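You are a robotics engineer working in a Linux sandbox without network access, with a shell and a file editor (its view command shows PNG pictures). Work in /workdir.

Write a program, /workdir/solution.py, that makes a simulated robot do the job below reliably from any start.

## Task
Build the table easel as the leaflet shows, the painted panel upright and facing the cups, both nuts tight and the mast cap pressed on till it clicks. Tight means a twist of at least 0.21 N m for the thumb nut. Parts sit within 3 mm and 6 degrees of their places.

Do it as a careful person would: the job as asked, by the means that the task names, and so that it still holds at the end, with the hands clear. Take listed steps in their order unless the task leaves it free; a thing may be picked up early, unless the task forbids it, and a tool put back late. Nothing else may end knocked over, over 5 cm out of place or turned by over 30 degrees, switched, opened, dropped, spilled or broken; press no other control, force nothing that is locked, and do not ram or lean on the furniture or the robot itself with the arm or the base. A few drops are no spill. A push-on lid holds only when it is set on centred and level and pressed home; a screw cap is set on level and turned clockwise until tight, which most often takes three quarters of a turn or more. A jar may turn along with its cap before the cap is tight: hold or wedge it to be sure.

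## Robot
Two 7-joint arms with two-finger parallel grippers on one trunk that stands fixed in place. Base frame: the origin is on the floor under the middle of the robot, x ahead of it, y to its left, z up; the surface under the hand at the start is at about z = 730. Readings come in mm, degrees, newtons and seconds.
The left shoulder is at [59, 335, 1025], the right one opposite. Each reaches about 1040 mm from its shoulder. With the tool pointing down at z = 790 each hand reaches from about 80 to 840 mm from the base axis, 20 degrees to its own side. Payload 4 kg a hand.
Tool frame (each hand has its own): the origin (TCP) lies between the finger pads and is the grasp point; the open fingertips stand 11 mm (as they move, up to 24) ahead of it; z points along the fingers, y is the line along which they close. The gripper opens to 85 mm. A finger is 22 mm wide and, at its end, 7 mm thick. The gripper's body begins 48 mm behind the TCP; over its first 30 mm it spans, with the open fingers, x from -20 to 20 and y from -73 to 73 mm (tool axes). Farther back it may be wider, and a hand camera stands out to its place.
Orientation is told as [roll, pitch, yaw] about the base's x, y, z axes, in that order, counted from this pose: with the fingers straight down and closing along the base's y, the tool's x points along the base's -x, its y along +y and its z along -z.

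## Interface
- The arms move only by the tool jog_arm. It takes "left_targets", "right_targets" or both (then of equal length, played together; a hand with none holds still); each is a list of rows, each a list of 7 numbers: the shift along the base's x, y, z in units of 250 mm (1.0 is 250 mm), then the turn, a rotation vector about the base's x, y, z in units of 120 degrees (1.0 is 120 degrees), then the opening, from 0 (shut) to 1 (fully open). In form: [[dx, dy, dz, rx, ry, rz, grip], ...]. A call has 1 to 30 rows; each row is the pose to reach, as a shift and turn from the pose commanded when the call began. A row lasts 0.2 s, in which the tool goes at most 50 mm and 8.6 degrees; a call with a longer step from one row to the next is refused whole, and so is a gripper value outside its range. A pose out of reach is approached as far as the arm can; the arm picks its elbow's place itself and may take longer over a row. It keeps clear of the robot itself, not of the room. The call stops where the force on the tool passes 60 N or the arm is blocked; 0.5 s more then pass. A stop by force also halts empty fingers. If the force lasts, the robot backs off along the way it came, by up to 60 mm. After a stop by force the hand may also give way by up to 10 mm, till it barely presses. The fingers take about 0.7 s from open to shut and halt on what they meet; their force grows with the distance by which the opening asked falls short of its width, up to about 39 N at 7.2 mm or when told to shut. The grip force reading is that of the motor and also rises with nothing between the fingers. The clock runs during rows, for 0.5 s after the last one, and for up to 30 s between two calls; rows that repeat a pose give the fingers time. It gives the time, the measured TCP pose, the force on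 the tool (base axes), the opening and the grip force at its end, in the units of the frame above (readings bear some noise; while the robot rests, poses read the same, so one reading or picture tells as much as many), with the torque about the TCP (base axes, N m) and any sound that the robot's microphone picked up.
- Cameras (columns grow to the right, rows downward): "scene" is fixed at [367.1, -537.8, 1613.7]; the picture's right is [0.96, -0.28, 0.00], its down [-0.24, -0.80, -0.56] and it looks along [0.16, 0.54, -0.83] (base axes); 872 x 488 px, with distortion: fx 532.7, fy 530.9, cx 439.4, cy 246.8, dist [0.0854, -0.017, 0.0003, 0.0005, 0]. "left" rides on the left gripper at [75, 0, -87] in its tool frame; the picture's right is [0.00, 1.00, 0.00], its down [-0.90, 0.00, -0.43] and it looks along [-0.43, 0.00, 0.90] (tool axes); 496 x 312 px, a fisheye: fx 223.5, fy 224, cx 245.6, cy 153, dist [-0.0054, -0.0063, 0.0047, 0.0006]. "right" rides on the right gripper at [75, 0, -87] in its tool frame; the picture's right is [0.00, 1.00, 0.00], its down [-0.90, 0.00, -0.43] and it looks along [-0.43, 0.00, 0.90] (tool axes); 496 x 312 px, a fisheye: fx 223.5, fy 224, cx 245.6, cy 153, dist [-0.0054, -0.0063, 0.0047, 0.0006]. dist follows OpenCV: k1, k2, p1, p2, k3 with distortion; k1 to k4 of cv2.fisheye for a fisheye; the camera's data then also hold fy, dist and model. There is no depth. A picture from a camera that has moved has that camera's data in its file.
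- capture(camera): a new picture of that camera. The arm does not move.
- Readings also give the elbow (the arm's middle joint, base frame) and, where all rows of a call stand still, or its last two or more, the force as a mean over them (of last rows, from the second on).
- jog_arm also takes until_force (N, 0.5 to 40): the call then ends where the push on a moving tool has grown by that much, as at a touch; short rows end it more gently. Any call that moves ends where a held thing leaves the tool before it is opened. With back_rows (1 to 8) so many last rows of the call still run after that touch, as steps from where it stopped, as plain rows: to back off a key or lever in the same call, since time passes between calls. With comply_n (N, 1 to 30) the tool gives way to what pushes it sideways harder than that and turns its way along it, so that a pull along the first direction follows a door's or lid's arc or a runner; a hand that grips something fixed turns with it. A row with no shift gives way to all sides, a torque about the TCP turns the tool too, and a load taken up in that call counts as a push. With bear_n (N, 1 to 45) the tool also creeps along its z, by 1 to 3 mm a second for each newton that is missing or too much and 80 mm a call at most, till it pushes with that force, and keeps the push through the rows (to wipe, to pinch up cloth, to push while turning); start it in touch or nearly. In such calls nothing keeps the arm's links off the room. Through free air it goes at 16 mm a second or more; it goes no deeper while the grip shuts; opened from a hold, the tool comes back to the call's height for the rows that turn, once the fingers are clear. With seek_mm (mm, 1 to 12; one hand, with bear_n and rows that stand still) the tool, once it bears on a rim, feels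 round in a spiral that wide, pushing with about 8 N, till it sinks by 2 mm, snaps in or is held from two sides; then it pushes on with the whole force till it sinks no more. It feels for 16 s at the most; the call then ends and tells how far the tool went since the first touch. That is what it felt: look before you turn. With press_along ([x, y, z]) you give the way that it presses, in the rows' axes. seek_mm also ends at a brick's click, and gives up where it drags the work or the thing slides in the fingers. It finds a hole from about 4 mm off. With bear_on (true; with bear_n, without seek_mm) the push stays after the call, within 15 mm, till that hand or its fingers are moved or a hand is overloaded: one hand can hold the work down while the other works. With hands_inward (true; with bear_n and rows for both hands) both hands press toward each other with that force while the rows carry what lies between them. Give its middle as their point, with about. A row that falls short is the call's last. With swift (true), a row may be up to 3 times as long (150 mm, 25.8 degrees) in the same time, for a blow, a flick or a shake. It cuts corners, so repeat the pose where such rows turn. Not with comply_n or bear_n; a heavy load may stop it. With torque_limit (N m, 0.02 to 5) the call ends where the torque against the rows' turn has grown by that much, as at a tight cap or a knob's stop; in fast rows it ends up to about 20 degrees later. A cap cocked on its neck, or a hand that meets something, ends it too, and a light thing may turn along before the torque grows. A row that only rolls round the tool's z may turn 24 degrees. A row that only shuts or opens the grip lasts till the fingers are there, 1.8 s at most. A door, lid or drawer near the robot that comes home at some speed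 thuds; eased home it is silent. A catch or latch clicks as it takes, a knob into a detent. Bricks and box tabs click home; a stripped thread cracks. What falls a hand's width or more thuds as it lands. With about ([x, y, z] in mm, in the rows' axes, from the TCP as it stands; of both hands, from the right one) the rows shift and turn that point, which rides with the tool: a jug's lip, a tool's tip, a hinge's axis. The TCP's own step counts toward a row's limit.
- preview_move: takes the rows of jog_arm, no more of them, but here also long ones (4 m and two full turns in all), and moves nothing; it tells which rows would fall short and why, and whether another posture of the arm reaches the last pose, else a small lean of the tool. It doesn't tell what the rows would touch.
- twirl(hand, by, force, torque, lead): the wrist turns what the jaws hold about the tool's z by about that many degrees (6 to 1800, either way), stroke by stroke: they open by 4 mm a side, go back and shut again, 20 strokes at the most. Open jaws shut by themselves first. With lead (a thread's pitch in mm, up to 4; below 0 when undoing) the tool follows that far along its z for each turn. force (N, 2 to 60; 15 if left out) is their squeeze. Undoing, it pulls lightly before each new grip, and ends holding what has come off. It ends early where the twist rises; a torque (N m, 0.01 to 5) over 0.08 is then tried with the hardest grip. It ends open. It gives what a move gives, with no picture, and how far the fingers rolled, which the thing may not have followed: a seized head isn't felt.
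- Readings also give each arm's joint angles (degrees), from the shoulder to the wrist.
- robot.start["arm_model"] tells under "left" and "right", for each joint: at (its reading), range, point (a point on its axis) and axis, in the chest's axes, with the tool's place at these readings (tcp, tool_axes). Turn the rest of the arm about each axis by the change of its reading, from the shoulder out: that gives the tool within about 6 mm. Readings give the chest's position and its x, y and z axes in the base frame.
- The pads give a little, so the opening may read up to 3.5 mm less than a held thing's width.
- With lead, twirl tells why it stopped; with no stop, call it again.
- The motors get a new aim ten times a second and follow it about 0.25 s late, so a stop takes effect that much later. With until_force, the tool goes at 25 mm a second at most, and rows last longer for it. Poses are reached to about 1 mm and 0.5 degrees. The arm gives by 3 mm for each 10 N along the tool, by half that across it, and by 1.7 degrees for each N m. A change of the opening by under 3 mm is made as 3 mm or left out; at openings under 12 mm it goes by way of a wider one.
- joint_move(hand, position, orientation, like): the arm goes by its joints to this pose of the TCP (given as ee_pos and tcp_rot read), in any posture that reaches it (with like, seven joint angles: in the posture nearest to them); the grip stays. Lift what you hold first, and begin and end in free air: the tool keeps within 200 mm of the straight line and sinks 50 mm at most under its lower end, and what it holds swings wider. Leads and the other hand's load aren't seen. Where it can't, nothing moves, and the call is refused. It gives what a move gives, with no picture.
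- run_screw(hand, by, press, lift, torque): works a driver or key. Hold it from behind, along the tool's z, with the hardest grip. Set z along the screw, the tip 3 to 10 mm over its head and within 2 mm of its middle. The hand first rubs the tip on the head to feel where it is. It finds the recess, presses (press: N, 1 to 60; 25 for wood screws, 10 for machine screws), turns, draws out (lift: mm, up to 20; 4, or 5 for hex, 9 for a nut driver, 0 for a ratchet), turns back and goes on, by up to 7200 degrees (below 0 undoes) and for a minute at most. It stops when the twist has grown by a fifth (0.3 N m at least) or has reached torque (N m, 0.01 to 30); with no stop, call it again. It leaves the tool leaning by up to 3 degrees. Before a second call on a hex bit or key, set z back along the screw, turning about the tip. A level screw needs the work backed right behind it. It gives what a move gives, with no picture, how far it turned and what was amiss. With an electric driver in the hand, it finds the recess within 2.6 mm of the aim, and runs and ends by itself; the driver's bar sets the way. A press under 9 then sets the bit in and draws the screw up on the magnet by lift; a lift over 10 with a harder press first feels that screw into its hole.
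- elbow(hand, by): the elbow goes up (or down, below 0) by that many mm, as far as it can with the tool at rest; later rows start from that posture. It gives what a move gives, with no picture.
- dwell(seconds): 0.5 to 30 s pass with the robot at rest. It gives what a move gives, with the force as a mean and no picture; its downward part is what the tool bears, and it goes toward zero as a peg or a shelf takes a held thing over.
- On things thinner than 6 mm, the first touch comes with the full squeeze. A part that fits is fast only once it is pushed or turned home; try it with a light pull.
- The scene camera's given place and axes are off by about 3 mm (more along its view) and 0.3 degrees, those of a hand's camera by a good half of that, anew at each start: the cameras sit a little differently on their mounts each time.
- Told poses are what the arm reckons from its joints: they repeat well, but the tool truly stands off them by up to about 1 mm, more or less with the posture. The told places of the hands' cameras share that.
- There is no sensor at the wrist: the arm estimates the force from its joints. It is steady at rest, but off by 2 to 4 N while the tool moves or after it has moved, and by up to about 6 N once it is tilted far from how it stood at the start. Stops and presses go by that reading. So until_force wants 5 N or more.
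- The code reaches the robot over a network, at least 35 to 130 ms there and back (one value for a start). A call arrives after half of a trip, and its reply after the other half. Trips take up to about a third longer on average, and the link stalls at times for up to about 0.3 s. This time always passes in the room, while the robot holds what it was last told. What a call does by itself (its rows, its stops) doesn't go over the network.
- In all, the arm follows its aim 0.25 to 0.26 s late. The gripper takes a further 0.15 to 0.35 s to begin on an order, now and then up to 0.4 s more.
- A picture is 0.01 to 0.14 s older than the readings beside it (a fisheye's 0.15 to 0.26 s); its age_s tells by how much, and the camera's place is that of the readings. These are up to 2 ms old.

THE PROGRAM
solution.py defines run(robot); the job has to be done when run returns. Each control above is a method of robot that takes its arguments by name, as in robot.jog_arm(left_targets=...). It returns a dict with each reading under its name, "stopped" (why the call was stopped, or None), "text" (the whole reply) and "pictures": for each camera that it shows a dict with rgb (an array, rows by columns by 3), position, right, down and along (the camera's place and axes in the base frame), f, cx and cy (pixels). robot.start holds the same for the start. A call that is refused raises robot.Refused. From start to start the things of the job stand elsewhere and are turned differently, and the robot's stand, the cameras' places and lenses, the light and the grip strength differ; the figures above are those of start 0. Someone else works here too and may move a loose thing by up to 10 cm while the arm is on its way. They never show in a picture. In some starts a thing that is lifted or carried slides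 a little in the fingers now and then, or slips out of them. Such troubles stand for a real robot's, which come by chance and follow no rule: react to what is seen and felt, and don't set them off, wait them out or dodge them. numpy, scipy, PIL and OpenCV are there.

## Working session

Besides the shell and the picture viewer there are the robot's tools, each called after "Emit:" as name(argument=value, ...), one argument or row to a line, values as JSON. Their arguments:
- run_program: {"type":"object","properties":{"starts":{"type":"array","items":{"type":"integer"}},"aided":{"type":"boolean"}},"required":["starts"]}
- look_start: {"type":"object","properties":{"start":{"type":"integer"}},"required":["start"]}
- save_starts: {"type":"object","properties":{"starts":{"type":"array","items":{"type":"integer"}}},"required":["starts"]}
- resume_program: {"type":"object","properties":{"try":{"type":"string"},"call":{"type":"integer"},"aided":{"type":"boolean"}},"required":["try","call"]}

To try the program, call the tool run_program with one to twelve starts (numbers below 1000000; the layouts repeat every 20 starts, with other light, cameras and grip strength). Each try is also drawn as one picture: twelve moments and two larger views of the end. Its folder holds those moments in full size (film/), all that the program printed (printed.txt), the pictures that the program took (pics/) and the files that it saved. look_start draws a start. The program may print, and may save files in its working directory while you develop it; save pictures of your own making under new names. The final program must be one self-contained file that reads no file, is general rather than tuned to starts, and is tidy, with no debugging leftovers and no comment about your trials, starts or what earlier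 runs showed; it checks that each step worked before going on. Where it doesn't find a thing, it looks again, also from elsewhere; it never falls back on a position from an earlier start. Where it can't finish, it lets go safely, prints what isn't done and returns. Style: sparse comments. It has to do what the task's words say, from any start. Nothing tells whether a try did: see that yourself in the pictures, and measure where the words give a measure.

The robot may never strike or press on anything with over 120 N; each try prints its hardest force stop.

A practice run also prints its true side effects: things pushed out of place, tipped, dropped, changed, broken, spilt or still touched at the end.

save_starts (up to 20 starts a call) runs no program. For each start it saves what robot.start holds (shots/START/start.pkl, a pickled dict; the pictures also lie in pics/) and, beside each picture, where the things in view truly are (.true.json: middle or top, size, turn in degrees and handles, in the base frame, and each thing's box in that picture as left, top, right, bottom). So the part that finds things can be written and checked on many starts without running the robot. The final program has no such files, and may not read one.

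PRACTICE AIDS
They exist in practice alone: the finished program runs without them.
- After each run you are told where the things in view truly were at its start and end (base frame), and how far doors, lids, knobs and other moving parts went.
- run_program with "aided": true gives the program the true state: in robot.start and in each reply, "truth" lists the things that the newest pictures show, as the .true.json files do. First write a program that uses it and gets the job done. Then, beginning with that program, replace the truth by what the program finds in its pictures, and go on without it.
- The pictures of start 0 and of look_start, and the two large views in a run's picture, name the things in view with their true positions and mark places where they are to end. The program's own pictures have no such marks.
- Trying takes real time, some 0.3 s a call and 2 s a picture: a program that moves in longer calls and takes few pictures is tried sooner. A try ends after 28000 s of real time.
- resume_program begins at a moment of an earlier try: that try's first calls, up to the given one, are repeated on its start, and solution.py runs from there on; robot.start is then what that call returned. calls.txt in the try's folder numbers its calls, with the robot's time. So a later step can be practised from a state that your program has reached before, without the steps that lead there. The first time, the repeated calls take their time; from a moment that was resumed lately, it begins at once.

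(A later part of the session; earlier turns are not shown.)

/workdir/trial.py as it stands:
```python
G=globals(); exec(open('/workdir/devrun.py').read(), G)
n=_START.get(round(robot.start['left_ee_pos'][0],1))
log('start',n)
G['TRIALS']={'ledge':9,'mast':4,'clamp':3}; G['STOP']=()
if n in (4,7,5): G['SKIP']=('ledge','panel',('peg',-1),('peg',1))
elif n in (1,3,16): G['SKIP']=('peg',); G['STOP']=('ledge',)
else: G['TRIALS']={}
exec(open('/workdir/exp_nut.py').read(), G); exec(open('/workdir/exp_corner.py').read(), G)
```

```bash
cd /workdir; cat src/i_job.py
```

```text
# ---------------------------------------------------------------- building

# The leaflet's steps: a part, and on which side of the easel it goes.
STEPS = [(kind, side) for kind, sides in (
    ('upright', SIDES), ('peg', SIDES), ('ledge', [0]), ('rail', [0]), ('washer', SIDES), ('nut', SIDES), ('mast', [0]),
    ('peg', [0]), ('panel', [0]), ('clamp', [0]), ('cap', [0]), ('cup', SIDES)) for side in sides]
SEARCH = [np.zeros(3)] + [n * r for r, k in ((.7, 4), (1.4, 6), (2.2, 9)) for n in circle(k)[np.argsort(np.arange(k) % 3, kind='stable')]]
PITCH, TIGHT = 1.2, .36
SWEEPS, LOAD, HOVER = (6, -6, 0), 1.6, .8
# Sharp square fits go in corner first: the corner, the tilt, where it starts beside its place and how far past that it is drawn.
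CORNERS = {
    'ledge': ((-10.5, 0, 0), (0, -10, 0), (-1.5, -2, 0), (2, 0, 0)),
    'mast': ((-4.2, 7.7, -21), (-10, -14, 0), (2, -2.5, 0), (-2.5, 1.2, 0)),
    'clamp': ((-7.5, 11.5, 0), (-8, -10, 0), (-1.5, 1.5, 0), (2.5, -1.2, 0)),
}
# How deep that corner is when the tilted part rests on the rim.
DIPS = {'ledge': 3.7, 'mast': 1.8, 'clamp': 2.3}


class Misfit(Exception):
    """A part does not go in, or its place is not to be seen."""


class Site:
    """Where a part first meets its place (entry), where it is let go (handed), where it ends, and what guides it.

    Over the last `lead` mm before its entry it is already between other parts.
    """

    def __init__(self, kind, entry, final, guides, lead=0., rest=0.):
        self.kind, self.entry, self.final, self.guides, self.lead = kind, entry, final, guides, lead
        self.way = unit(final[:3, 3] - entry[:3, 3])
        self.handed = shifted(final, -self.way * rest)
        self.corner, self.tilt, self.aside, self.past = np.array(CORNERS.get(kind, np.zeros((4, 3)))) @ entry[:3, :3].T
        self.track = [self.before(lead + (12 if rest else 22)), self.before(3), self.before(-16 if kind == 'ledge' else -4), self.handed]
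        if kind == 'panel':
            self.track.insert(0, shifted(self.track[0], entry[:3, 0] * -45))

    def before(self, distance, aside=0.):
        # The ledge keeps what tilt its play allows, which spares the arm's reach.
        tilts = ((-100, -85, -16, -10, -5, -3), (0, .25, .25, .4, .7, 1)) if self.kind == 'ledge' else ((-3.5, -2), (0, 1))
        T = turned(self.entry, self.tilt * np.interp(distance, *tilts), self.entry[:3, 3] + self.corner)
        return shifted(T, aside - self.way * distance)

    def depth(self, T):
        """How far a part's leading corner has gone in."""
        return self.way @ (place(T, self.corner @ self.entry[:3, :3]) - self.entry[:3, 3] - self.corner)

    def short(self, thing):
        """How far a held part still has to go."""
        return self.way @ (self.handed[:3, 3] - thing.T[:3, 3])


class Builder(Rig):
    def site(self, kind, side):
        def on(thing, at, depth, R=LEVEL, **more):
            final = thing.T @ pose(at, R)
            return Site(kind, final @ pose(Z * depth), final, [thing], **more)

        def across(height):
            a, b = (place(post.T, Z * height) for post in posts)
            return pose((a + b) / 2, swing(Y, (b - a) * [1, 1, 0]))

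        posts = [self.fitted.get(('upright', s)) for s in SIDES]
        post, ledge, rail, mast = (self.fitted.get(key) for key in (('upright', side), ('ledge', 0), ('rail', 0), ('mast', 0)))
        if kind == 'upright':
            return on(self.base, (0, side * POST, 0), 20)
        if kind == 'peg':
            return on(post, (-10, 0, 32), -29.3, LYING) if side else on(rail, (13, 0, 11), -29.3, LYING.T, rest=14)
        if kind == 'ledge':
            return Site(kind, across(146), across(35.5), posts, 38)
        if kind == 'rail':
            return Site(kind, across(184), across(146), posts)
        if kind in ('washer', 'nut'):
            return Site(kind, *[pose(place(post.T, Z * z)) for z in (184, 171 if kind == 'washer' else 179)], [post])
        if kind == 'mast':
            return on(rail, (0, 0, 22), 21)
        if kind == 'panel':
            return on(ledge, (-21.5, 0, 10), 10, lead=10)
        if kind == 'clamp':
            return on(mast, (0, 0, 28), 28, lead=9)
        if kind == 'cap':
            return on(mast, (0, 0, 56), 9)
        return on(self.base, (-80, side * 36, -5), 5)

    def loose(self, kind):
        return [t for t in self.things if t.kind == kind and t not in self.fitted.values()]

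    # ------------------------------------------------------------ keeping track

    def follow_easel(self, views, guides=()):
        """Brings the easel, and then the parts that are to guide the next one, in line with the pictures."""
        level = shifted(self.base.T, Z * (MAT + 26 - self.base.T[2, 3]))
        update(self.base, views, self.things, doubt((.7, .7, .3), (.01, .01, .2)), doubt((4., 4., .3), (.01, .01, 2.)),
               level, list(self.fitted.values()))
        for thing in guides:
            R, step = thing.T[:3, :3], next((k for k, t in self.fitted.items() if t is thing), None)
            if thing.kind == 'upright':
                foot = R @ (-Z * 10 - thing.shape.middle)
                update(thing, views, self.things, doubt((.4, .4, .15), (.3, .3, 1.), R, foot),
                       doubt((.6, .6, .15), (1.2, 1.2, 1.5), R, foot), self.site(*step).final)
            elif step:
                update(thing, views, self.things, doubt((.8, .8, .25), (.25, .25, .4)), doubt((2.5, 2.5, .4), (.7, .7, 1.)))

    def shown(self, things, views):
        """False if the pictures should show the things well and do not."""
        shown, due = sum(support(thing, views, self.things) for thing in things)
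        log('   shown', things[0].kind, round(shown), round(due)) if shown < .4 * due else None  # dev
        return shown > .25 * due - 12

    def review(self):
        """Looks the easel over from two sides, and finds it again if it has been moved."""
        parts, views = [self.base, *self.fitted.values()], []
        for _ in range(2):
            views += filter(None, [self.vantage(place(self.base.T, [-30, 0, 60]), 300, views)])
        if views and not self.shown(parts, views):
            others = [t for t in self.things if t not in parts]
            x, y, _ = self.base.middle
            found = landmark(Chart(views, (x - 260, x + 260), (y - 300, y + 300), others, 5.), 'base', others, np.arange(-60, 61, 3.))
            change = found.T @ inv(self.base.T) if found else np.eye(4)
            for part in parts:
                part.T = squared(change @ part.T)
        if views:
            self.follow_easel(views, parts[1:])
            self.note('review', views, parts)  # dev
        return views

    def follow_load(self, arm, view):
        """Measures how the part sits in the fingers. Tells whether it has slipped."""
        thing, R = arm.thing, arm.at[:3, :3]
        pinch = place(arm.at, Z * (tip(arm.plan.grip.width) - 6))
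        prior = arm.at @ arm.seat
        near, far = (doubt(shift, turn, R, pinch - thing.middle) for shift, turn in (((.5, .2, .5), (.3, .6, .3)), ((3., .2, 3.), (.4, 7., .5))))
        jumps = [turned(thing.T, R[:, 1] * a, pinch) for a in (-18, -8, 8, 18)] + [shifted(thing.T, R @ n * 5) for n in (X, -X, Z, -Z)]
        slipped = update(thing, [view], self.things, near, far, prior, jumps=jumps * (thing.kind != 'washer'))
        arm.hold = inv(arm.at) @ thing.T
        if slipped:
            arm.seat = arm.hold
        return slipped

    # ------------------------------------------------------------ taking and letting go

    def confirm(self, thing, view):
        """Makes sure that a thing is still there, and measures its place once more."""
        seen, others = Thing(thing.kind, thing.T), [t for t in self.things if t is not thing]
        tilt = .3 if levelled(thing, others) else 2.
        update(seen, [view], others, doubt((1., 1., .4), (tilt, tilt, 1.5)), doubt((4., 4., .4), (tilt, tilt, 6.)))
        if support(seen, [view], others)[1] > 40 and merit(seen, [view], others) < .33:
            self.note('not there', [view], [thing])  # dev
            raise Astray
        was = thing.T  # dev
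        thing.T = seen.T
        self.note('take', [view], [thing], offset(thing.T, was, thing.shape.middle).round(1))  # dev

    def take(self, thing, way):
        arm, grip = way.arm, way.grip
        self.use(arm)
        arm.grip = way.gapes[0]
        tool = thing.T @ way.taken
        self.reach(arm, backed(tool), [tool, lifted(arm, thing, tool)])
        self.confirm(thing, self.look(arm))
        tool = thing.T @ way.taken
        self.move(arm, backed(tool, 22))
        if self.feel(arm, tool) and gap(arm.at, tool)[0] > 2.5:
            log('   blocked', gap(arm.at, tool), arm.force)  # dev
            self.move(arm, backed(tool))
            raise Astray
        self.jaws(arm, grip.width - 4 if thing.kind == 'cup' else 0)
        log('   grip', arm.opening, grip.width, offset(arm.at, tool, np.zeros(3)))  # dev
        if not -4 < arm.opening - grip.width < 2.5:
            self.jaws(arm, way.gapes[0])
            self.move(arm, backed(tool))
            raise Astray
        # The fingers centre a part and square it up, but leave it as it was along the pads.
        miss = offset(inv(tool) @ arm.at, np.eye(4), np.zeros(3)) * [1, 0, 1, 0, 1, 0]
        arm.thing, arm.plan, arm.hold = thing, way, inv(way.given @ pose(miss[:3], rot(miss[3:])))
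        arm.seat, arm.source = arm.hold, arm.at @ arm.hold
        self.move(arm, lifted(arm, thing, arm.aim))

    def let_go(self, arm, then=None):
        thing, arm.thing = arm.thing, None
        thing.views = []
        self.jaws(arm, arm.plan.gapes[1])
        if then:
            then(arm, thing)
        self.jog({arm: between(arm.aim, withdrawn(arm, arm.aim))})

    def escape(self, arm):
        """Opens the hand and backs it out into free air."""
        room, arm.thing = self.room(arm), None
        self.jaws(arm, arm.plan.gapes[1])
        out = -arm.aim[:3, 2]
        ways = [out, unit(out + Z), Z, unit(Z - X), -X]
        way = next((w for w in ways if room.admits(self.balls(arm), [shifted(arm.aim, w * d) for d in (15, 30, 50)], -1)), out)
        self.feel(arm, arm.within_reach(shifted(arm.aim, way * 50), REACH, 262), 15, 8)

    def set_down(self, arm, final):
        thing = arm.thing
        self.reach(arm, shifted(final, Z * 35) @ inv(arm.hold), [final @ inv(arm.hold)])
        view = self.look(arm)
        self.follow_load(arm, view)
        self.note('stage', [view], [thing])  # dev
        self.bring(arm, shifted(final, Z * 8))
        self.feel(arm, shifted(final, -Z * .5) @ inv(arm.hold), 6, 2)
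        thing.T = final
        self.let_go(arm)

    def put_back(self, arm):
        arm.plan.gapes = arm.plan.gapes[::-1]
        self.set_down(arm, arm.source)

    def stages(self, thing):
        """Poses on free spots of the mat in which a part may be easier to take, the likelier ones first."""
        spots = place(self.mat.T, grid((-135, 136), (-390, 391), 15, 0.).reshape(-1, 3))
        spots = spots[place(inv(self.base.T), spots)[:, 0] < 0]
        solids = Solids.join(t.shape.bulk.moved(t.T) for t in self.things if t not in (thing, self.mat))
        free = np.minimum(solids.distance(spots + Z * 5).min(1), solids.distance(spots + Z * 100).min(1) - 40)
        spots, free = spots[free > 25], free[free > 25]
        spots = spots[np.argsort(np.abs(spots[:, 1]) / 4 + np.abs(spots[:, 0] - 480) / 3 - np.minimum(free, 70) * 3)]
        rests = [usual_rest(thing.kind)]
        if thing.T[2, :3] @ rests[0][2] < .6:
            rests += [LYING] if thing.kind in ROUND else [rot((X if thing.kind == 'clamp' else Y) * s * 90) for s in SIDES]
        hull, options = spread(thing.shape.hull, 60), []
        for (n, rest), yaw in itertools.product(enumerate(rests), (0, 90, 180, 270)):
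            R, chosen = rot(Z * yaw) @ rest, []
            for spot in spots if yaw == 0 or thing.kind not in ROUND or n else ():
                if len(chosen) < 5 and all(norm(spot - p) > 80 for p in chosen):
                    T = pose(spot - R @ thing.shape.middle * [1, 1, 0] - Z * (thing.shape.hull @ R[2]).min(), R)
                    if solids.distance(place(T, hull)).min() > 8:
                        options.append((3 * n + len(chosen), T))
                        chosen.append(spot)
        return [T for _, T in sorted(options, key=lambda option: option[0])]

    def restage(self, thing, track=None):
        """Puts a part down elsewhere, or another way up, so that it can be taken for its place."""
        room = self.room(None, thing)
        for final in self.stages(thing) if thing.kind != 'panel' else ():
            halfway = final[2, :3] @ usual_rest(thing.kind)[2] < .9
            way = plan(self.arms, room, thing, [shifted(final, Z * 35), final], 12)
            if way and (halfway or not track or plan(self.arms, room, Thing(thing.kind, final), track, 12)):
                break
        else:
            raise Failed(f'there is no way to take the {thing.kind}')
        log('restage', thing.kind, describe(way, thing.T, final))  # dev
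        self.take(thing, way)
        self.set_down(way.arm, final)
        self.inspect(thing, 1)
        return True

    # ------------------------------------------------------------ putting together

    def bring(self, arm, T, touching=False):
        self.move(arm, T @ inv(arm.hold), touching=touching)

    def sight(self, arm, step, views):
        """Measures the held part and its place, with a new picture and the earlier ones that still hold."""
        views.append(self.look(arm))
        old, hold = self.site(*step), arm.hold  # dev
        self.follow_load(arm, views[-1])
        if not self.shown([self.base, *self.fitted.values()], views[-1:]):
            raise Misfit
        self.follow_easel(views, self.site(*step).guides)
        site = self.site(*step)  # dev
        self.note('sight', views[-1:], [arm.thing] + site.guides, 'hold', offset(arm.hold, hold, np.zeros(3)).round(1), 'site', offset(site.entry, old.entry, np.zeros(3)).round(1))  # dev
        return self.site(*step)

    def approach(self, arm, step):
        """Carries the held part to just before its place, looking past it on the way."""
        site, views = self.site(*step), []
        tool, *then = site.track @ inv(arm.hold)
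        past = shifted(tool, X * -55 if step[0] == 'ledge' else (tool[:3, 0] @ site.way * site.way - tool[:3, 0]) * 35)
        clear = self.room(arm).admits(self.balls(arm), [past] + between(past, tool, 10), 3)
        if step[0] in ('peg', 'panel') or not clear or arm.stretch(past) > REACH or not self.travel(arm, past, [tool, *then]):
            self.reach(arm, tool, then)
        site = self.sight(arm, step, views)
        if step[0] == 'panel':
            self.bring(arm, shifted(site.track[1], site.entry[:3, 0] * 2))
            site = self.sight(arm, step, views)
            self.feel(arm, shifted(site.before(4), site.entry[:3, 0] * 2) @ inv(arm.hold))
< truncated lines 282-305 >
...}, True, until_force=7)
                off = thing.T[:3, 3] - site.final[:3, 3] + site.way * site.short(thing)  # dev
                log('   try', attempt, bool(stopped), 'left %.1f' % site.short(thing), 'off', off.round(1), arm.force, arm.moment)  # dev
                if site.short(thing) < (5.5 if thing.kind == 'cap' else 2.5):
                    return
            self.draw_out(arm, site)
            if attempt % 3 == 1 or thing.kind in (*CORNERS, 'peg'):
                site = self.sight(arm, step, [])
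        raise Misfit

    def draw_out(self, arm, site):
        depths = np.r_[np.arange(site.depth(arm.thing.T) - 3, -3, -6), -4]
        self.jog({arm: chain([arm.aim] + [site.before(-d) @ inv(arm.hold) for d in depths], 48, 4)}, True)

    def retreat(self, arm, step):
        """Draws the held part back the way it came."""
        site = self.site(*step)
        for T in site.track[-3::-1]:
            if site.depth(T) < site.depth(arm.thing.T):
                self.feel(arm, T @ inv(arm.hold), 15, 5)

    def probe(self, arm, step, tool):
        """Starts a peg in its hole. The loose easel yields before much is felt, so a picture has to tell."""
        site = self.site(*step)
        guide = Thing(site.guides[0].kind, site.guides[0].T)
        before = arm.force  # dev
        stopped = self.feel(arm, tool, 5, 1.5)
        view = self.look(arm)
        self.follow_load(arm, view)
        others = [t for t in self.things if t is not site.guides[0]]
        refine(guide, [view], others, (8, 6, 4, 3, 2), doubt((4., 1., .3), (.5, 1., .5), self.base.T[:3, :3]))
        depth = site.way @ (arm.thing.T[:3, 3] - site.entry[:3, 3] - guide.middle + site.guides[0].middle)
        self.note('probe', [view], [arm.thing, guide], stopped, 'depth %.1f' % depth, guide.middle - site.guides[0].middle, arm.force - before)  # dev
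        return depth > 4

    def angle_in(self, arm, step, aside):
        """Dips a corner past the rim, draws it against the walls and straightens the part. Tells whether it is in."""
        site, thing = self.site(*step), arm.thing

        def tool(depth, shift):
            return site.before(-depth, aside + shift) @ inv(arm.hold)

        def tilted(depth, shift):
            return shifted(tool(0, shift), site.way * depth)

        def creep(*poses, **options):
            return self.jog({arm: chain([arm.aim, *poses], 1.5, 2)}, True, **options)

        self.move(arm, tool(-4, site.aside))
        self.move(arm, tool(-2, site.aside))
        stopped = self.feel(arm, tilted(6, site.aside), 5, .7)
        log('   landed', stopped, '%.1f' % site.depth(thing.T), '%.1f' % site.depth(arm.aim @ arm.hold), arm.force, arm.moment)  # dev
        shift = site.aside
        if thing.kind == 'ledge':
            # The loose posts lean along with the ledge. At the end of their play it slides, till they drop into its holes.
            for y in SWEEPS:
                depth, start, shift = site.depth(thing.T) + LOAD, shift, site.entry[:3, :3] @ [-1.5, y, 0]
                creep(tilted(depth, start), tilted(depth, shift))
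                log('   swept %.1f' % site.depth(thing.T), arm.force, arm.moment)  # dev
        arm.hold = inv(arm.at) @ shifted(thing.T, site.way * (DIPS[thing.kind] - site.depth(thing.T)))
        depth = DIPS[thing.kind] - HOVER
        creep(tilted(depth, shift), tilted(depth, site.past))
        log('   drawn %.1f' % site.depth(thing.T), arm.force, arm.moment)  # dev
        if thing.kind == 'ledge':
            stopped = creep(tool(5, site.past), tool(12, site.past / 3), until_force=7)
        else:
            stopped = creep(shifted(tool(3.5, site.past), site.way * (depth - 3)), tool(7, site.past / 2), until_force=7)
        view = self.look(arm)
        self.follow_load(arm, view)
        ends = [site.depth(shifted(thing.T, thing.T[:3, 1] * s * POST * (thing.kind == 'ledge'))) for s in SIDES]
        self.note('angled', [view], [thing], bool(stopped), np.array(ends), arm.force, arm.moment)  # dev
        if min(ends) > (7 if thing.kind == 'ledge' else 4):
            self.follow_easel([view])
            return True

    def examined(self, thing):
        if not thing.checked and thing.kind != 'panel' and (thing.kind in ('nut', 'cap', 'cup') or not levelled(thing, self.things)):
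            self.inspect(thing, 1 if thing.T[2, 2] > .98 else 2)
        thing.checked = True
        return thing

    def persist(self, action, choose):
        """Repeats an action till it tells that it is done, and finds the chosen part again if it goes astray."""
        for _ in range(8):
            thing = choose()
            try:
                self.unwind()
                if action(self.examined(thing)):
                    return
            except Astray:
                for arm in self.arms:
                    if arm.thing:
                        thing.fallen = True
                        self.escape(arm)
                self.recover(thing)
                thing.checked = False
        raise Failed(f'the {thing.kind} could not be put in place')

    def fit(self, step):
        def choose():
            final, things = self.site(*step).final, self.loose(step[0])
            if not things:
                raise Failed(f'no {step[0]} was found')
            return min(things, key=lambda t: norm(t.middle - final[:3, 3]) - 100 * (t.T[:3, 2] @ final[:3, 2]))

        def attempt(thing):
            track = self.site(*step).track
            way = plan(self.arms, self.room(None, thing), thing, track)
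            if not way:
                self.restage(thing, track)
                return False
            log('plan', step, describe(way, thing.T, track[-1]))  # dev
            self.take(thing, way)
            self.heard = ''
            try:
                self.insert(way.arm, step)
            except Misfit:
                log('misfit')  # dev
                self.retreat(way.arm, step)
                self.put_back(way.arm)
                self.inspect(thing, 1)
                self.review()
                return False
            self.finish(way.arm, step)
            return True

        self.persist(attempt, choose)

    def finish(self, arm, step):
        thing, kind = arm.thing, step[0]
        if kind == 'nut':
            self.turn(arm, thing, 90)
        if kind == 'cap' and 'snap' not in self.heard:
            self.feel(arm, shifted(arm.aim, -Z * 7), 10, 1.5)
            log('   pushed', self.site(*step).short(thing), arm.force)  # dev
        self.let_go(arm, self.shove if step == ('peg', 0) else None)
        thing.T = self.site(*step).final
        if kind == 'washer':
            thing.T = shifted(thing.T, -Z * 3)
        self.fitted[step] = thing
        view = self.look(arm)
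        was = thing.T  # dev
        self.follow_easel([view], [thing])
        self.note('done', [view], [thing], offset(thing.T, was, thing.shape.middle).round(1))  # dev
        if not self.present(thing, view):
            del self.fitted[step]
            thing.fallen = True
            raise Astray
        if kind == 'nut':
            self.tighten(thing)
        if kind == 'cap' and 'snap' not in self.heard:
            self.press(arm, thing)

    def present(self, thing, view):
        """Whether a picture, or one of two more from elsewhere, shows a fitted part in its place."""
        views = [view]
        while merit(thing, views[-1:], self.things) < .25:
            view = len(views) < 3 and self.vantage(thing.middle, 120 + thing.shape.radius, views)
            if not view:
                return len(views) < 2
            views.append(view)
            self.follow_easel([view], [thing])
            self.note('again', [view], [thing])  # dev
        return True

    def shove(self, arm, peg):
        """Pushes the started rear peg home with the side of the shut fingers."""
        site, room = self.site('peg', 0), Room([peg])
        back = next(d for d in np.arange(0, 40, .5) if room.admits(hand_balls(3), [shifted(arm.aim, -site.way * d)], .5))
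        touch = shifted(arm.aim, -site.way * back)
        self.move(arm, shifted(touch, -site.way * 3))
        self.jaws(arm, 3)
        stopped = self.feel(arm, shifted(touch, site.way * (site.way @ (site.final[:3, 3] - peg.T[:3, 3]) + 1)), 6, 2)
        log('   shoved', back, stopped, gap(touch, arm.at), arm.force)  # dev
        self.move(arm, shifted(arm.aim, -site.way * 4))

    def press(self, arm, cap):
        """Presses the cap home with the fingertips."""
        arm.grip = 3
        top, R = place(cap.T, Z * sum(cap.shape.dome)), arm.aim[:3, :3]
        tool = pose(top - R[:, 2] * tip(3), R)
        self.move(arm, shifted(tool, Z * 15))
        self.jaws(arm, 3)
        for force in (20, 40):
            self.feel(arm, shifted(tool, -Z * 20), force, 2.5)
            log('   pressed', arm.at[2, 3] - tool[2, 3], arm.force)  # dev
            self.move(arm, shifted(tool, Z * 8))
            if 'snap' in self.heard:
                break
        self.move(arm, arm.within_reach(shifted(tool, Z * 50)))
        self.note('pressed', [self.look(arm)], [cap])  # dev

    # ------------------------------------------------------------ the nuts

    def stroke(self, arm, q, tool, nut, degrees, row=None):
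        """The poses of a turn about the nut's axis, as far as the arm can follow them, and the last posture."""
        upright = angle(tool[:3, 2], -Z) < 1
        row = row or (23. if upright else 8.)
        axis, about = (-tool[:3, 2], tool[:3, 3]) if upright else (Z, nut.middle)
        n = int(np.ceil(abs(degrees) / row))
        poses = [shifted(turned(tool, axis * a, about), Z * PITCH * a / 360) for a in np.arange(1, n + 1) * -degrees / n]
        room, balls = self.room(arm, nut), hand_balls(38)
        postures = arm.follow(q, list(itertools.takewhile(lambda T: arm.stretch(T) < REACH - 2 and room.admits(balls, [T]), poses)))
        postures = list(itertools.takewhile(lambda p: arm.slack(p) > min(7, arm.slack(q) - .5), postures))
        return poses[:len(postures)], postures[-1] if postures else q

    def turn(self, arm, nut, degrees, torque=.25, row=None):
        """Turns the held nut clockwise. Tells how far it went and whether it stopped at the torque."""
        poses = self.stroke(arm, arm.q, arm.aim, nut, degrees, row)[0]
        if not poses:
            return 0., False
        steps = [arm.aim] + poses
        before = arm.moment  # dev
        stopped = self.jog({arm: poses}, True, torque_limit=torque)
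        k = min(range(len(steps)), key=lambda i: gap(steps[i], arm.at)[1])
        went = k * gap(*steps[:2])[1]
        log('   turn %.0f of %.0f' % (went, len(poses) * gap(*steps[:2])[1]), bool(stopped), before, arm.moment, arm.force, arm.at[:3, 3], arm.opening)  # dev
        return went, bool(stopped)

    def wrench(self, nut):
        """The arm, its first pose and the length of the longest strokes with which it can turn a nut."""
        for lean, sweep in ((0, 300), (0, 200), (7, 160), (7, 120), (14, 120), (14, 90), (21, 90), (21, 60), (28, 60)):
            for arm in sorted(self.arms, key=lambda a: norm(a.shoulder - nut.middle)):
                inward = unit((arm.shoulder - nut.middle) * [1, 1, 0])
                if arm.stretch(pose(nut.middle + Z * 20, rot(cross(Z, inward) * lean) @ DOWN)) > REACH:
                    continue
                for yaw in range(0, 360, 20) if lean == 0 else (0, 180):
                    R = rot(cross(Z, inward) * lean) @ swing(-X, inward) @ rot(Z * yaw) @ DOWN
                    tool = turned(pose(place(nut.T, Z * 8.5) - R[:, 2] * (tip(27) - 4), R), Z * sweep / 2, nut.middle)
                    room = self.room(arm, nut)
                    q = arm.route(arm.q, arm.aim, backed(tool, 25), hand_balls(38), room, [tool])[1]
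                    if q is not None and len(self.stroke(arm, q, tool, nut, sweep)[0]) * (8 if lean else 23) >= sweep:
                        log('   wrench', arm.name, lean, sweep, yaw)  # dev
                        return arm, tool, sweep
        raise Failed('a nut is out of reach')

    def tighten(self, nut):
        self.use(min(self.arms, key=lambda a: norm(a.shoulder - nut.middle)))
        arm, first, sweep = self.wrench(nut)
        self.use(arm)
        arm.grip, total, snug = 38, 0., 0
        self.travel(arm, backed(first, 25))
        self.feel(arm, first)
        while total < 3600:
            self.jaws(arm, 0)
            went, stopped = self.turn(arm, nut, 50, TIGHT, 2.5) if snug else self.turn(arm, nut, sweep)
            total += went
            nut.T, first = (shifted(T, -Z * PITCH * went / 360) for T in (nut.T, first))
            self.jaws(arm, 38)
            snug += stopped
            if snug > 2:
                break
            if not snug or went > 20:
                back = self.stroke(arm, arm.q, arm.aim, nut, -went)[0]
                self.jog({arm: [shifted(T, Z * (first[2, 3] - T[2, 3])) for T in back]})
                self.move(arm, first) if gap(arm.aim, first)[0] > 1 or gap(arm.aim, first)[1] > 1 else None
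        self.jog({arm: between(arm.aim, withdrawn(arm, arm.aim))})
        view = self.look(arm)
        self.note('tight', [view], [nut], total)  # dev

    def prepare(self):
        """Fetches the parts that would be hard to reach behind the finished easel."""
        for thing in list(self.things):
            x, y, _ = place(inv(self.base.T), thing.middle)
            if thing.kind in KIT and x > 40 and abs(y) < 190:
                self.persist(self.restage, lambda: thing)

    def build(self):
        self.survey()
        for thing in self.things:
            thing.views = self.views
        self.note('survey', self.views[2:], [])  # dev
        self.views = []
        self.prepare()
        for step in STEPS:
            if step[0] in SKIP or step in SKIP: continue  # dev
            self.fit(step)
            self.views = []
        self.review()

    def leave(self):
        """Puts down what is still held and takes the hands away."""
        for arm in self.arms:
            for action in (self.put_back, self.escape):
                with contextlib.suppress(Failed, Astray):
                    if arm.thing:
                        action(arm)
            with contextlib.suppress(Failed, self.robot.Refused):
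                self.park(arm)


def describe(way, start, final):  # dev
    def one(T): return '(z%s x%s s%.0f)' % (T[:3, 2].round(1), T[:3, 0].round(1), way.arm.stretch(T))  # dev
    return ' '.join([way.arm.name, 'w%g' % way.grip.width, str(way.grip.spot), 'c%.1f' % way.grip.cost, one(start @ way.taken), one(final @ way.given), str(way.gapes)])  # dev
# dev
# dev
SKIP = ()  # dev
def run(robot):
    exec(open('/workdir/trial.py').read(), globals(), dict(robot=robot))  # dev
    builder = Builder(robot)
    try:
        builder.build()
    except Failed as reason:
        print('Not finished:', reason)
        log('FAILED', reason)  # dev
    builder.leave()
```

```bash
cd /workdir; sed -n 278,310p src/i_job.py; cat src/h_rig.py
```

```text
        if step[0] == 'panel':
            self.bring(arm, shifted(site.track[1], site.entry[:3, 0] * 2))
            site = self.sight(arm, step, views)
            self.feel(arm, shifted(site.before(4), site.entry[:3, 0] * 2) @ inv(arm.hold))
            return site
        self.move(arm, site.track[0] @ inv(arm.hold), site.before(site.lead + 9) @ inv(arm.hold))
        site = self.sight(arm, step, views)
        if site.lead:
            self.feel(arm, site.before(4) @ inv(arm.hold))
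        return site

    def insert(self, arm, step):
        """Brings the held part into its place. Where it catches, it is drawn back and tried a little to the side."""
        thing, site = arm.thing, self.approach(arm, step)
        for attempt, aside in enumerate(SEARCH[:6] if thing.kind in CORNERS else SEARCH):
            aside = swing(Z, site.way) @ aside
            if thing.kind in CORNERS:
                entered = self.angle_in(arm, step, aside)
                site, aside = self.site(*step), 0.
            else:
                bias = site.entry[:3, 0] * -1.2 * (thing.kind == 'panel')
                self.bring(arm, site.before(3, aside + bias))
                inside = site.before(-7 if thing.kind == 'peg' else -3, aside + bias) @ inv(arm.hold)
                entered = self.probe(arm, step, inside) if thing.kind == 'peg' else not self.feel(arm, inside, 7, 1.5) or site.short(thing) < 5.5
            if entered:
                length = site.depth(site.handed)
                depths = np.r_[np.arange(site.depth(arm.aim @ arm.hold) + 4, length - 2, 5), length - .5, length + 1]
                stopped = self.jog({arm: [site.before(-d, aside) @ inv(arm.hold) for d in depths]}, True, until_force=7)
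                off = thing.T[:3, 3] - site.final[:3, 3] + site.way * site.short(thing)  # dev
                log('   try', attempt, bool(stopped), 'left %.1f' % site.short(thing), 'off', off.round(1), arm.force, arm.moment)  # dev
                if site.short(thing) < (5.5 if thing.kind == 'cap' else 2.5):
                    return
            self.draw_out(arm, site)


# ---------------------------------------------------------------- moving and looking

# The table stands in a corner: the arms keep within this distance to the left of the mat's middle.
WALL = 662.


class Astray(Exception):
    """A thing is not where it was believed to be."""


class Rig:
    """The robot and what it knows of the table."""

    def __init__(self, robot):
        self.robot = robot
        self.arms = [Arm(robot.start, name) for name in ('left', 'right')]
        self.things, self.fitted, self.views = [], {}, []
        self.mat = self.base = None
        self.heard = ''
        self.reply = robot.start  # dev

    def read(self, reply):
        for arm in self.arms:
            arm.read(reply)
            if arm.thing:
                arm.thing.T = arm.at @ arm.hold
        self.heard += str(reply.get('heard') or '')
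        self.reply = reply  # dev
        if reply.get('heard'): log('   heard', reply['heard'])  # dev

    def jog(self, paths, touching=False, **options):
        """Plays each arm's poses. Returns why the robot stopped, if it did."""
        count = max(map(len, paths.values())) + 1
        paths = {arm: list(path) + [path[-1]] * (count - len(path)) for arm, path in paths.items()}
        size = 20 if any(gap(arm.aim, T)[1] > 80 for arm, path in paths.items() for T in path) else 30
        for first in range(0, count, size):
            pieces = {arm: path[first:first + size] for arm, path in paths.items()}
            targets = {f'{arm.name}_targets': rows_for(arm, piece) for arm, piece in pieces.items()}
            reply = self.robot.jog_arm(**targets, **options)
            self.read(reply)
            stopped = reply['stopped'] or ('out of reach' if 'out of reach' in reply['text'] else '')
            if stopped and 'as was asked' not in stopped: log('   STOP', stopped[:150], [l for l in reply['text'].split('\n') if 'reach' in l])  # dev
            for arm, piece in pieces.items():
                if not stopped:
                    arm.aim = piece[-1]
                elif "row's line" in stopped:
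                    line = chain([arm.aim, *piece], .2, 1.)
                    arm.aim = min(line, key=lambda T: np.hypot(*gap(T, arm.at)))
                else:
                    arm.aim = arm.at
                if 'left the tool' in stopped and arm.thing:
                    raise Astray
            if stopped:
                return stopped
        if not touching:
            for arm in paths:
                # The joints stick a little, so the commanded pose is learnt from many readings.
                miss = offset(arm.at, arm.aim, np.zeros(3))
                if norm(miss[:3]) > 1.2 or norm(miss[3:]) > .6: log('   miss', miss)  # dev
                arm.aim = nudged(arm.aim, miss * (.2 if norm(miss[:3]) < 1.5 and norm(miss[3:]) < .8 else 1), arm.aim[:3, 3])
        return ''

    def move(self, arm, *goals, touching=False):
        if self.jog({arm: chain([arm.aim, *goals])}, touching):
            raise Failed(f'the {arm.name} arm was held up')

    def feel(self, arm, goal, force=7., step=4.):
        """A straight move that ends at a touch. Tells whether it met something."""
        return bool(self.jog({arm: between(arm.aim, goal, step)}, True, until_force=force))

    def jaws(self, arm, width):
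        arm.grip = width
        self.jog({arm: [arm.aim]}, True)

    def room(self, arm, *without):
        """What an arm has to keep clear of. For no arm in particular, the other one does not count."""
        things = [t for t in self.things if t not in without and not (arm and t is arm.thing)]
        wall = Solids.of([box(1500, (WALL, WALL + 500), (0, 1500), pose(self.mat.middle))])
        return Room(things, [wall] + [a.bulk() for a in self.arms if arm and a is not arm])

    def balls(self, arm):
        if arm.thing:
            return np.vstack([hand_balls(round(arm.opening)), load_balls(arm.thing, arm.hold)])
        return hand_balls(round(max(arm.opening, arm.grip)))

    def travel(self, arm, goal, then=()):
        """Takes the hand to a pose, around what is in the way, if it can go on from there. Tells whether it went."""
        room, balls = self.room(arm), self.balls(arm)
        path, q = arm.route(arm.q, arm.aim, goal, balls, room, then)
        for y, yaw in itertools.product((200, 420), (60, 200)):
            if path is None:
                middle = pose([460, y * arm.side, 1100], rot(Z * yaw * arm.side) @ DOWN)
                first, q = arm.route(arm.q, arm.aim, middle, balls, room)
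                more, q = arm.route(q, middle, goal, balls, room, then) if first else (None, None)
                path = more and first + more
        if path is None:
            return False
        q = arm.follow(arm.q, path)[-1]  # dev
        said = self.robot.preview_move(**{f'{arm.name}_targets': rows_for(arm, spread(np.array(path), 30))})['text']  # dev
        began = self.reply['t']  # dev
        stopped = self.jog({arm: path})
        if stopped or np.abs(q - arm.q).max() > .2 or 'row' in said or self.reply['t'] - began > .3 * len(path) + 2: log('   travel', arm.name, len(path), '%.1fs' % (self.reply['t'] - began), np.degrees(q).round(), np.degrees(arm.q).round(), said[:200])  # dev
        if stopped:
            raise Failed(f'the {arm.name} arm was held up')
        return True

    def park(self, arm, afresh=False):
        if gap(arm.aim, arm.rest)[0] > 20 and not self.travel(arm, arm.rest):
            high = np.r_[arm.aim[:2, 3], max(arm.aim[2, 3], arm.rest[2, 3])]
            if not any(self.travel(arm, arm.within_reach(pose(high, R @ arm.aim[:3, :3]))) for R in (swing(arm.aim[:3, 2], -Z), LEVEL)):
                self.jog({arm: between(arm.aim, arm.within_reach(pose(high, arm.aim[:3, :3])))})
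        if afresh or gap(arm.aim, arm.rest)[0] > 20 or not arm.at_ease(arm.q):
            began, q = self.reply['t'], arm.q  # dev
            angles = Rotation.from_matrix(arm.rest[:3, :3] @ DOWN).as_euler('xyz', degrees=True)
            self.read(self.robot.joint_move(hand=arm.name, position=arm.rest[:3, 3].tolist(), orientation=angles.tolist(),
                                            like=np.degrees(arm.home).tolist()))
            arm.aim = arm.rest
            log('   unwound', arm.name, np.degrees(q).round(), np.degrees(arm.q).round(), '%.1fs' % (self.reply['t'] - began), gap(arm.at, arm.aim))  # dev

    def reach(self, arm, goal, then=()):
        if not self.travel(arm, goal, then):
            self.park(arm, True)
            if not self.travel(arm, goal, then) and not self.travel(arm, goal):
                raise Failed(f'the {arm.name} arm found no way')

    def unwind(self):
        """Rests an arm whose elbow or wrist has drifted into an awkward posture."""
        for arm in self.arms:
            if not arm.at_ease(arm.route(arm.q, arm.aim, arm.rest, self.balls(arm), self.room(arm))[1]):
                self.park(arm)

    def use(self, arm):
        self.park(self.arms[arm is self.arms[0]])

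    def look(self, arm):
        reply = self.robot.capture(camera=arm.name)
        view = View(reply['pictures'][arm.name], arm.at, arm.opening, arm.mount)
        view.number = self.shots = getattr(self, 'shots', -1) + 1  # dev
        view.truth = reply.get('truth')  # dev
        view.before = dict(things=[(t.kind, t.T) for t in self.things], fitted={k: self.things.index(t) for k, t in self.fitted.items() if t in self.things}, hand=arm.name, held=arm.thing and self.things.index(arm.thing), seat=arm.seat, width=arm.plan and arm.plan.grip.width)  # dev
        self.views.append(view)
        return view

    def vantage(self, target, distance, unlike=(), arms=None):
        """Takes a picture of a point from a clear spot, unlike the given views. None if there is no such spot."""
        leans = [np.zeros(3)] + [n * a for a in (20, 40, 55) for n in circle(10)]
        turns = [rot(lean) @ rot(Z * yaw) @ DOWN for lean in leans for yaw in range(0, 360, 30)]
        sight = rot(Y * -12) @ Z
        tools = np.array([pose(target - R @ (EYE + sight * distance), R) for R in turns])
        eyes = target - tools[:, :3, :3] @ sight * distance
        alike = sum(20 * ramp(unit(eyes - target) @ unit(v.T[:3, 3] - target), .75, .97) for v in unlike)
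        others = [t for t in self.things if not t.shape.solids.distance(place(inv(t.T), [target])).min() < 8]
        spots = []
        for arm in arms or self.arms:
            away = np.array([np.dot(gap(arm.aim, T), (.01, .04)) for T in tools])
            spots += [(cost, arm, T, eye) for cost, T, eye in zip(strain(arm, tools) + away + alike, tools, eyes) if cost < np.inf]
        tries = 12
        for _, arm, tool, eye in sorted(spots, key=lambda s: s[0]):
            points = target + np.vstack([circle(6) * 15, Z * 5])
            if not any(t.shape.hides(place(inv(t.T), eye), place(inv(t.T), points)).sum() > 1 for t in others if t.kind != 'mat'):
                if self.room(None, arm.thing).admits(self.balls(arm), [tool], 25):
                    self.use(arm)
                    if self.travel(arm, tool):
                        return self.look(arm)
                    tries -= 1
                    if not tries:
                        break

    # ------------------------------------------------------------ taking stock

    def find_mat(self):
        self.views = [View(self.robot.start['pictures'][a.name], a.at, a.opening, a.mount) for a in self.arms]
        for x in (400, 500, None):
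            self.mat = landmark(Chart(self.views, (150, 950), (-650, 750), [], 5.), 'mat', [], np.arange(-8, 9, 2.))
            if self.mat:
                self.things.append(self.mat)
                return
            if x:
                self.jog({a: between(a.aim, pose([x, 230 * a.side, 1120], DOWN)) for a in self.arms})
                for arm in self.arms:
                    self.look(arm)
        raise Failed('the mat was not found')

    def chart(self, views, cell=3., back=330):
        x, y = self.mat.middle[:2]
        return Chart(views, (x - 270, x + back), (y - 550, y + 570), self.things, cell)

    def tune(self):
        calibrate(self.things, self.views, [FLAT if t.kind in LANDMARKS else doubt(3., .5) for t in self.things], (5, 3, 2, 1.5))

    def survey(self):
        self.find_mat()
        for arm in self.arms:
            arm.mount.patch = place(self.mat.T, grid((-160, 160), (-425, 425), 14, 0.).reshape(-1, 3))
        for x, height, pitch, y in [(-100, 255, 15, y) for y in (0, 160, 320)] + [(0, 270, -5, y) for y in (320, 160, 0)]:
            R = rot(Y * pitch) @ DOWN
            tools = [pose(place(self.mat.T, [x, y + first, height]) - R @ EYE, R) for first in (75, -405)]
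            self.jog({arm: between(arm.aim, arm.within_reach(T)) for arm, T in zip(self.arms, tools)})
            for arm in self.arms:
                self.look(arm)
        self.tune()
        self.base = landmark(self.chart(self.views, 5.), 'base', self.things, np.arange(-45, 46, 3.))
        if not self.base:
            raise Failed('the base was not found')
        self.things.append(self.base)
        chart = self.chart(self.views, 4., 450)
        self.things += filter(None, [landmark(chart, 'leaflet', self.things, np.arange(-40, 41, 2.))])
        self.things += search(chart, 'panel', 1, self.things)
        self.tune()
        self.take_stock(self.views)
        self.things += search(self.chart(self.views), 'block', 1, self.things)
        self.tune()
        for fallen in (False, True):
            for spots in ([(200, -300), (200, 0), (200, 300)], [(-80, -460), (-200, 0), (-80, 480)]):
                if self.missing():
                    for x, y in spots:
                        self.vantage(place(self.mat.T, [x, y, 0]), 250, self.views[-6:] if fallen else ())
                    self.take_stock(self.views, fallen)
        for thing in list(self.things):
            self.things += fixtures(thing, self.mat)

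    def missing(self):
        counts = {kind: n - sum(t.kind == kind for t in self.things) for kind, n in KIT.items()}
        return {kind: n for kind, n in counts.items() if n > 0}

    def take_stock(self, views, fallen=False):
        chart = self.chart(views)
        for kind, count in self.missing().items():
            self.things += search(chart, kind, count, self.things, fallen)

    def inspect(self, thing, count):
        """Fits a thing's pose to new close pictures from several sides."""
        views = []
        for _ in range(count):
            views += filter(None, [self.vantage(thing.middle, 130 + thing.shape.radius, views)])
            if views and merit(thing, views[-1:], self.things) < .2:
                raise Astray
        thing.views = views + best_views(thing, thing.views, self.things, 2)
        polish(thing, thing.views, self.things, thing.fallen)
        self.note('inspect', views, [thing])  # dev

    def recover(self, thing):
        """Finds a thing again that has been moved or has fallen."""
        self.things.remove(thing)
        last = thing.middle * [1, 1, 0] + Z * MAT
        everywhere = [place(self.mat.T, [x, y, 0]) for x, y in ((-120, 300), (150, 350), (150, 0), (150, -350), (-120, -300), (-150, 0))]
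        views = []
        for spots in ([last, last], [last], sorted(everywhere, key=lambda p: norm(p - last))[:3], everywhere):
            for spot in spots:
                views += filter(None, [self.vantage(spot, 260, views[-2:])])
            near = Chart(views, last[0] + np.array([-220, 220]), last[1] + np.array([-220, 220]), self.things)
            for found in search(near if len(spots) < 3 else self.chart(views), thing.kind, 1, self.things, thing.fallen):
                thing.T, thing.views = found.T, views
                self.things.append(thing)
                self.note('recover', views, [thing])  # dev
                return
        raise Failed(f'the {thing.kind} was lost')

    def note(self, tag, views, things, *more):  # dev
        import pickle  # dev
        said = []  # dev
        for t in things:  # dev
            truth = [q for v in views for q in (getattr(v, 'truth', None) or []) if t.kind in q['name'] and not (t.kind in ('mast', 'panel') and q['name'].endswith(('cap', 'clamp')))]  # dev
            near = min(truth, key=lambda q: norm(t.middle - q['centre'])) if truth else None  # dev
            said.append('%s m%.2f' % (t.kind, merit(t, views[-1:], self.things)) + (' e%s t%d/%d' % ((t.middle - near['centre']).round(1), round(angle(t.T[:3, 2], Z)), near['tilt']) if near else ''))  # dev
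        log('%.0f' % self.reply['t'], tag, '#%s' % [getattr(v, 'number', -1) for v in views], *said, *more)  # dev
        with open('notes.pkl', 'ab') as f:  # dev
            for v in views: pickle.dump(dict(tag=tag, n=getattr(v, 'number', -1), png=cv2.imencode('.png', v.rgb)[1], cam=(v.focal, v.centre, v.bend, v.told, v.mount.error, v.grey), tool=v.tool, width=v.width, truth=getattr(v, 'truth', None), before=getattr(v, 'before', None), things=[(t.kind, t.T, t in things) for t in self.things]), f)  # dev


def rows_for(arm, poses):
    rows, last = [], np.zeros(3)
    for T in poses:
        turn = rotvec(T[:3, :3] @ arm.aim[:3, :3].T)
        last = min(turn, turn - 360 * unit(turn), key=lambda r: norm(r - last))
        rows.append(np.r_[(T[:3, 3] - arm.aim[:3, 3]) / 250, last / 120, arm.grip / 85].tolist())
    return rows


def fixtures(thing, mat):
    """The holders in which the kit's small parts and the panel come."""
    floor = thing.T[:3, 3] * [1, 1, 0] + Z * MAT
    if thing.kind == 'washer' and thing.T[2, 3] > MAT + 4:
        return [Thing('bar', pose(floor, mat.T[:3, :3]))]
    if thing.kind == 'peg':
        along = unit(thing.T[:3, 2] * [1, 1, 0])
        return [Thing('cradle', pose(floor + along * 18, swing(X, along)))]
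    if thing.kind == 'panel':
        return [Thing('feet', pose(floor, swing(Y, thing.T[:3, 1] * [1, 1, 0])))]
    return []
```

```bash
cd /workdir; cat src/c_parts.py; cat trial.py; cat exp_corner.py; cat lg.sh; ls runs | tail -20
```

```text
# ---------------------------------------------------------------- the kit

POST = 90.
SIDES = (-1, 1)

WHEEL = circle(48)[:, [2, 0, 1]]

SHAPES = {
    'base': Shape('wood', [box((-110, 40), 120, (-26, 0))],
                  [box(7.3, (s * POST - 7.3, s * POST + 7.3), (-21, 0)) for s in SIDES]
                  + [rod(20, -5, 0, (-80, s * 36, 0)) for s in SIDES]),
    'upright': Shape('wood', [box(7, 7, (-20, 0)), box(10, 10, (0, 146)), rod(3.5, 146, 184)],
                     [rod(4.3, -10, 10, (0, 0, 32), X)]),
    'peg': Shape('brown', [rod(7.8, -13.7, -.3), rod(4, -.3, 29.3)], step=2., rough=.5),
    'ledge': Shape('wood', [box((-32, 18), 114, (0, 20)), box((-32, -24), 64, (20, 30))],
                   [box((-24, -19), 64, (10, 20))]
                   + [box(10.5, (s * POST - 10.5, s * POST + 10.5), (0, 20)) for s in SIDES]
                   + [box((-32, -10.5), (s * POST - 8.6, s * POST + 8.6), (0, 4)) for s in SIDES]),
    'rail': Shape('wood', [box(13, 110, (0, 22))],
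                  [box(4.5, 8, (0, 22)), rod(4.3, -13, -4.5, (0, 0, 11), X), rod(4.3, 4.5, 13, (0, 0, 11), X)]
                  + [rod(4.5, 0, 22, (0, s * POST, 0)) for s in SIDES]),
    'washer': Shape('slate', [rod(11, 0, 4)], [rod(4.5, 0, 4)], step=2., rough=.25),
    'nut': Shape('brass', [rod(7, 0, 4), rod(13.8, 4, 14)], [rod(3.9, 0, 14)], step=2., rough=.3),
    'mast': Shape('wood', [box(4.2, 7.7, (-21, 0)), box(7, 11, (0, 56)), rod(4, 56, 65)],
                  [rod(4.3, -4.2, 4.2, (0, 0, -11), X)], step=2.),
    'panel': Shape('white', [box(2, 60, (0, 150))], prints=[(n * r + [-2, 0, 75], -X, n) for r in (32, 50) for n in WHEEL]),
    'clamp': Shape('wood', [box((-38, 14), 20, (0, 12)), box((-38, -30), 20, (-11, 0))], [box(7.5, 11.5, (0, 12))], step=2.),
    'cap': Shape('brown', [rod(10.4, 0, 11.3)], [rod(4.2, 0, 8)], dome=(11.3, 10.6), step=2., rough=.4),
    'cup': Shape('white', [rod(19, 0, 34)], [rod(16, 3, 34)], rough=.25),
    'block': Shape('wood', [box(15, 13, (0, 10.5))], step=2.),
    'mat': Shape('grey', [box(165, 430, (-12, 0))], step=2.),
    'leaflet': Shape('white', [box(1, 222, (0, 295))]),
    'bar': Shape('wood', [box(18, 4, (0, 8))]),
    'cradle': Shape('wood', [box(4, 7.5, (0, 11))]),
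    'feet': Shape('wood', [box((x - 4, x + 4), (y - 6, y + 6), (0, 24)) for x in (-7, 7) for y in (-50, 50)]),
}


def rolled(first, axis, angles):
    return [rot(axis * a) @ first for a in angles]


LEVEL, LYING = np.eye(3), rot(Y * 90)
# How each kind may lie (apart from its heading): as a rule, and after a fall. Then the headings that look alike.
RESTS = {
    'mat': ([LEVEL], [], 180),
    'base': ([LEVEL], [], 360),
    'leaflet': ([rot(Y * 30)], [], 360),
    'panel': ([rot(Y * -3)], [LYING], 360),
    'upright': ([LYING], [rot(X * 90) @ LYING], 360),
    'mast': ([LYING], [rot(X * 90) @ LYING], 360),
    'peg': ([LYING], [LEVEL], 360),
    'ledge': (rolled(LEVEL, Y, (0, 15, -15)), rolled(LEVEL, Y, (90, 180, 270)), 360),
    'rail': (rolled(LEVEL, Y, (0, 35, 90, -35)), [], 180),
    'clamp': (rolled(LEVEL, Y, (0, 15)), rolled(LEVEL, X, (90, 180, 270)) + rolled(LEVEL, Y, (90, 270)), 360),
    'block': ([LEVEL], [], 180),
    'washer': ([LEVEL], [], 360),
    'nut': (rolled(LEVEL, Y, (0, 45, 90)), rolled(LEVEL, Y, (160, 180)), 360),
    'cap': (rolled(LEVEL, Y, (0, 35, 100)), rolled(LEVEL, Y, (180,)), 360),
    'cup': (rolled(LEVEL, Y, (0, 25, 80)), rolled(LEVEL, Y, (180,)), 360),
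}


def usual_rest(kind):
    return rot(Y * 11.5) if kind == 'clamp' else RESTS[kind][0][0]


ROUND = ('peg', 'washer', 'nut', 'cap', 'cup')
KIT = {'panel': 1, 'ledge': 1, 'upright': 2, 'rail': 1, 'mast': 1, 'clamp': 1, 'peg': 3, 'cap': 1, 'nut': 2, 'washer': 2, 'cup': 2}
G=globals(); exec(open('/workdir/devrun.py').read(), G)
n=_START.get(round(robot.start['left_ee_pos'][0],1))
log('start',n)
G['TRIALS']={'ledge':9,'mast':4,'clamp':3}; G['STOP']=()
if n in (4,7,5): G['SKIP']=('ledge','panel',('peg',-1),('peg',1))
elif n in (1,3,16): G['SKIP']=('peg',); G['STOP']=('ledge',)
else: G['TRIALS']={}
exec(open('/workdir/exp_nut.py').read(), G); exec(open('/workdir/exp_corner.py').read(), G)
_angle0=Builder.angle_in
_rng=np.random.default_rng(1); _done=set()
def _angle(s,arm,step,aside):
    if step not in _done:
        _done.add(step)
        for k in range(TRIALS.get(step[0],0)):
            d=np.r_[_rng.uniform(-1,1,2),0]*(k>0); ok=_angle0(s,arm,step,d); site=s.site(*step); deep=None
            if ok:
                stopped=s.jog({arm:[site.before(-x)@inv(arm.hold) for x in np.arange(site.depth(arm.aim@arm.hold)+3,22 if step[0]=='ledge' else 17,3)]},True,until_force=7); deep=(bool(stopped),round(site.depth(arm.thing.T),1))
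            log('TRIAL',step[0],d.round(1),bool(ok),deep)
            s.draw_out(arm,site); s.sight(arm,step,[])
        if step[0] in STOP: raise Failed('trials done')
    return _angle0(s,arm,step,aside)
Builder.angle_in=_angle
#!/bin/bash
# lg.sh RUN [from-pattern]: compact log
awk -v p="${2:-==}" 'index($0,p){on=1} on' runs/$1/log.txt | grep -v 'every row is in reach' | cut -c1-${3:-230}
014_start16
014_start2
014_start4
014_start5
014_start7
014_start8
014_start9
015_start1
015_start7
016_start1
016_start4
016_start5
016_start7
017_start1
017_start15
017_start16
017_start3
017_start4
017_start5
017_start7
```

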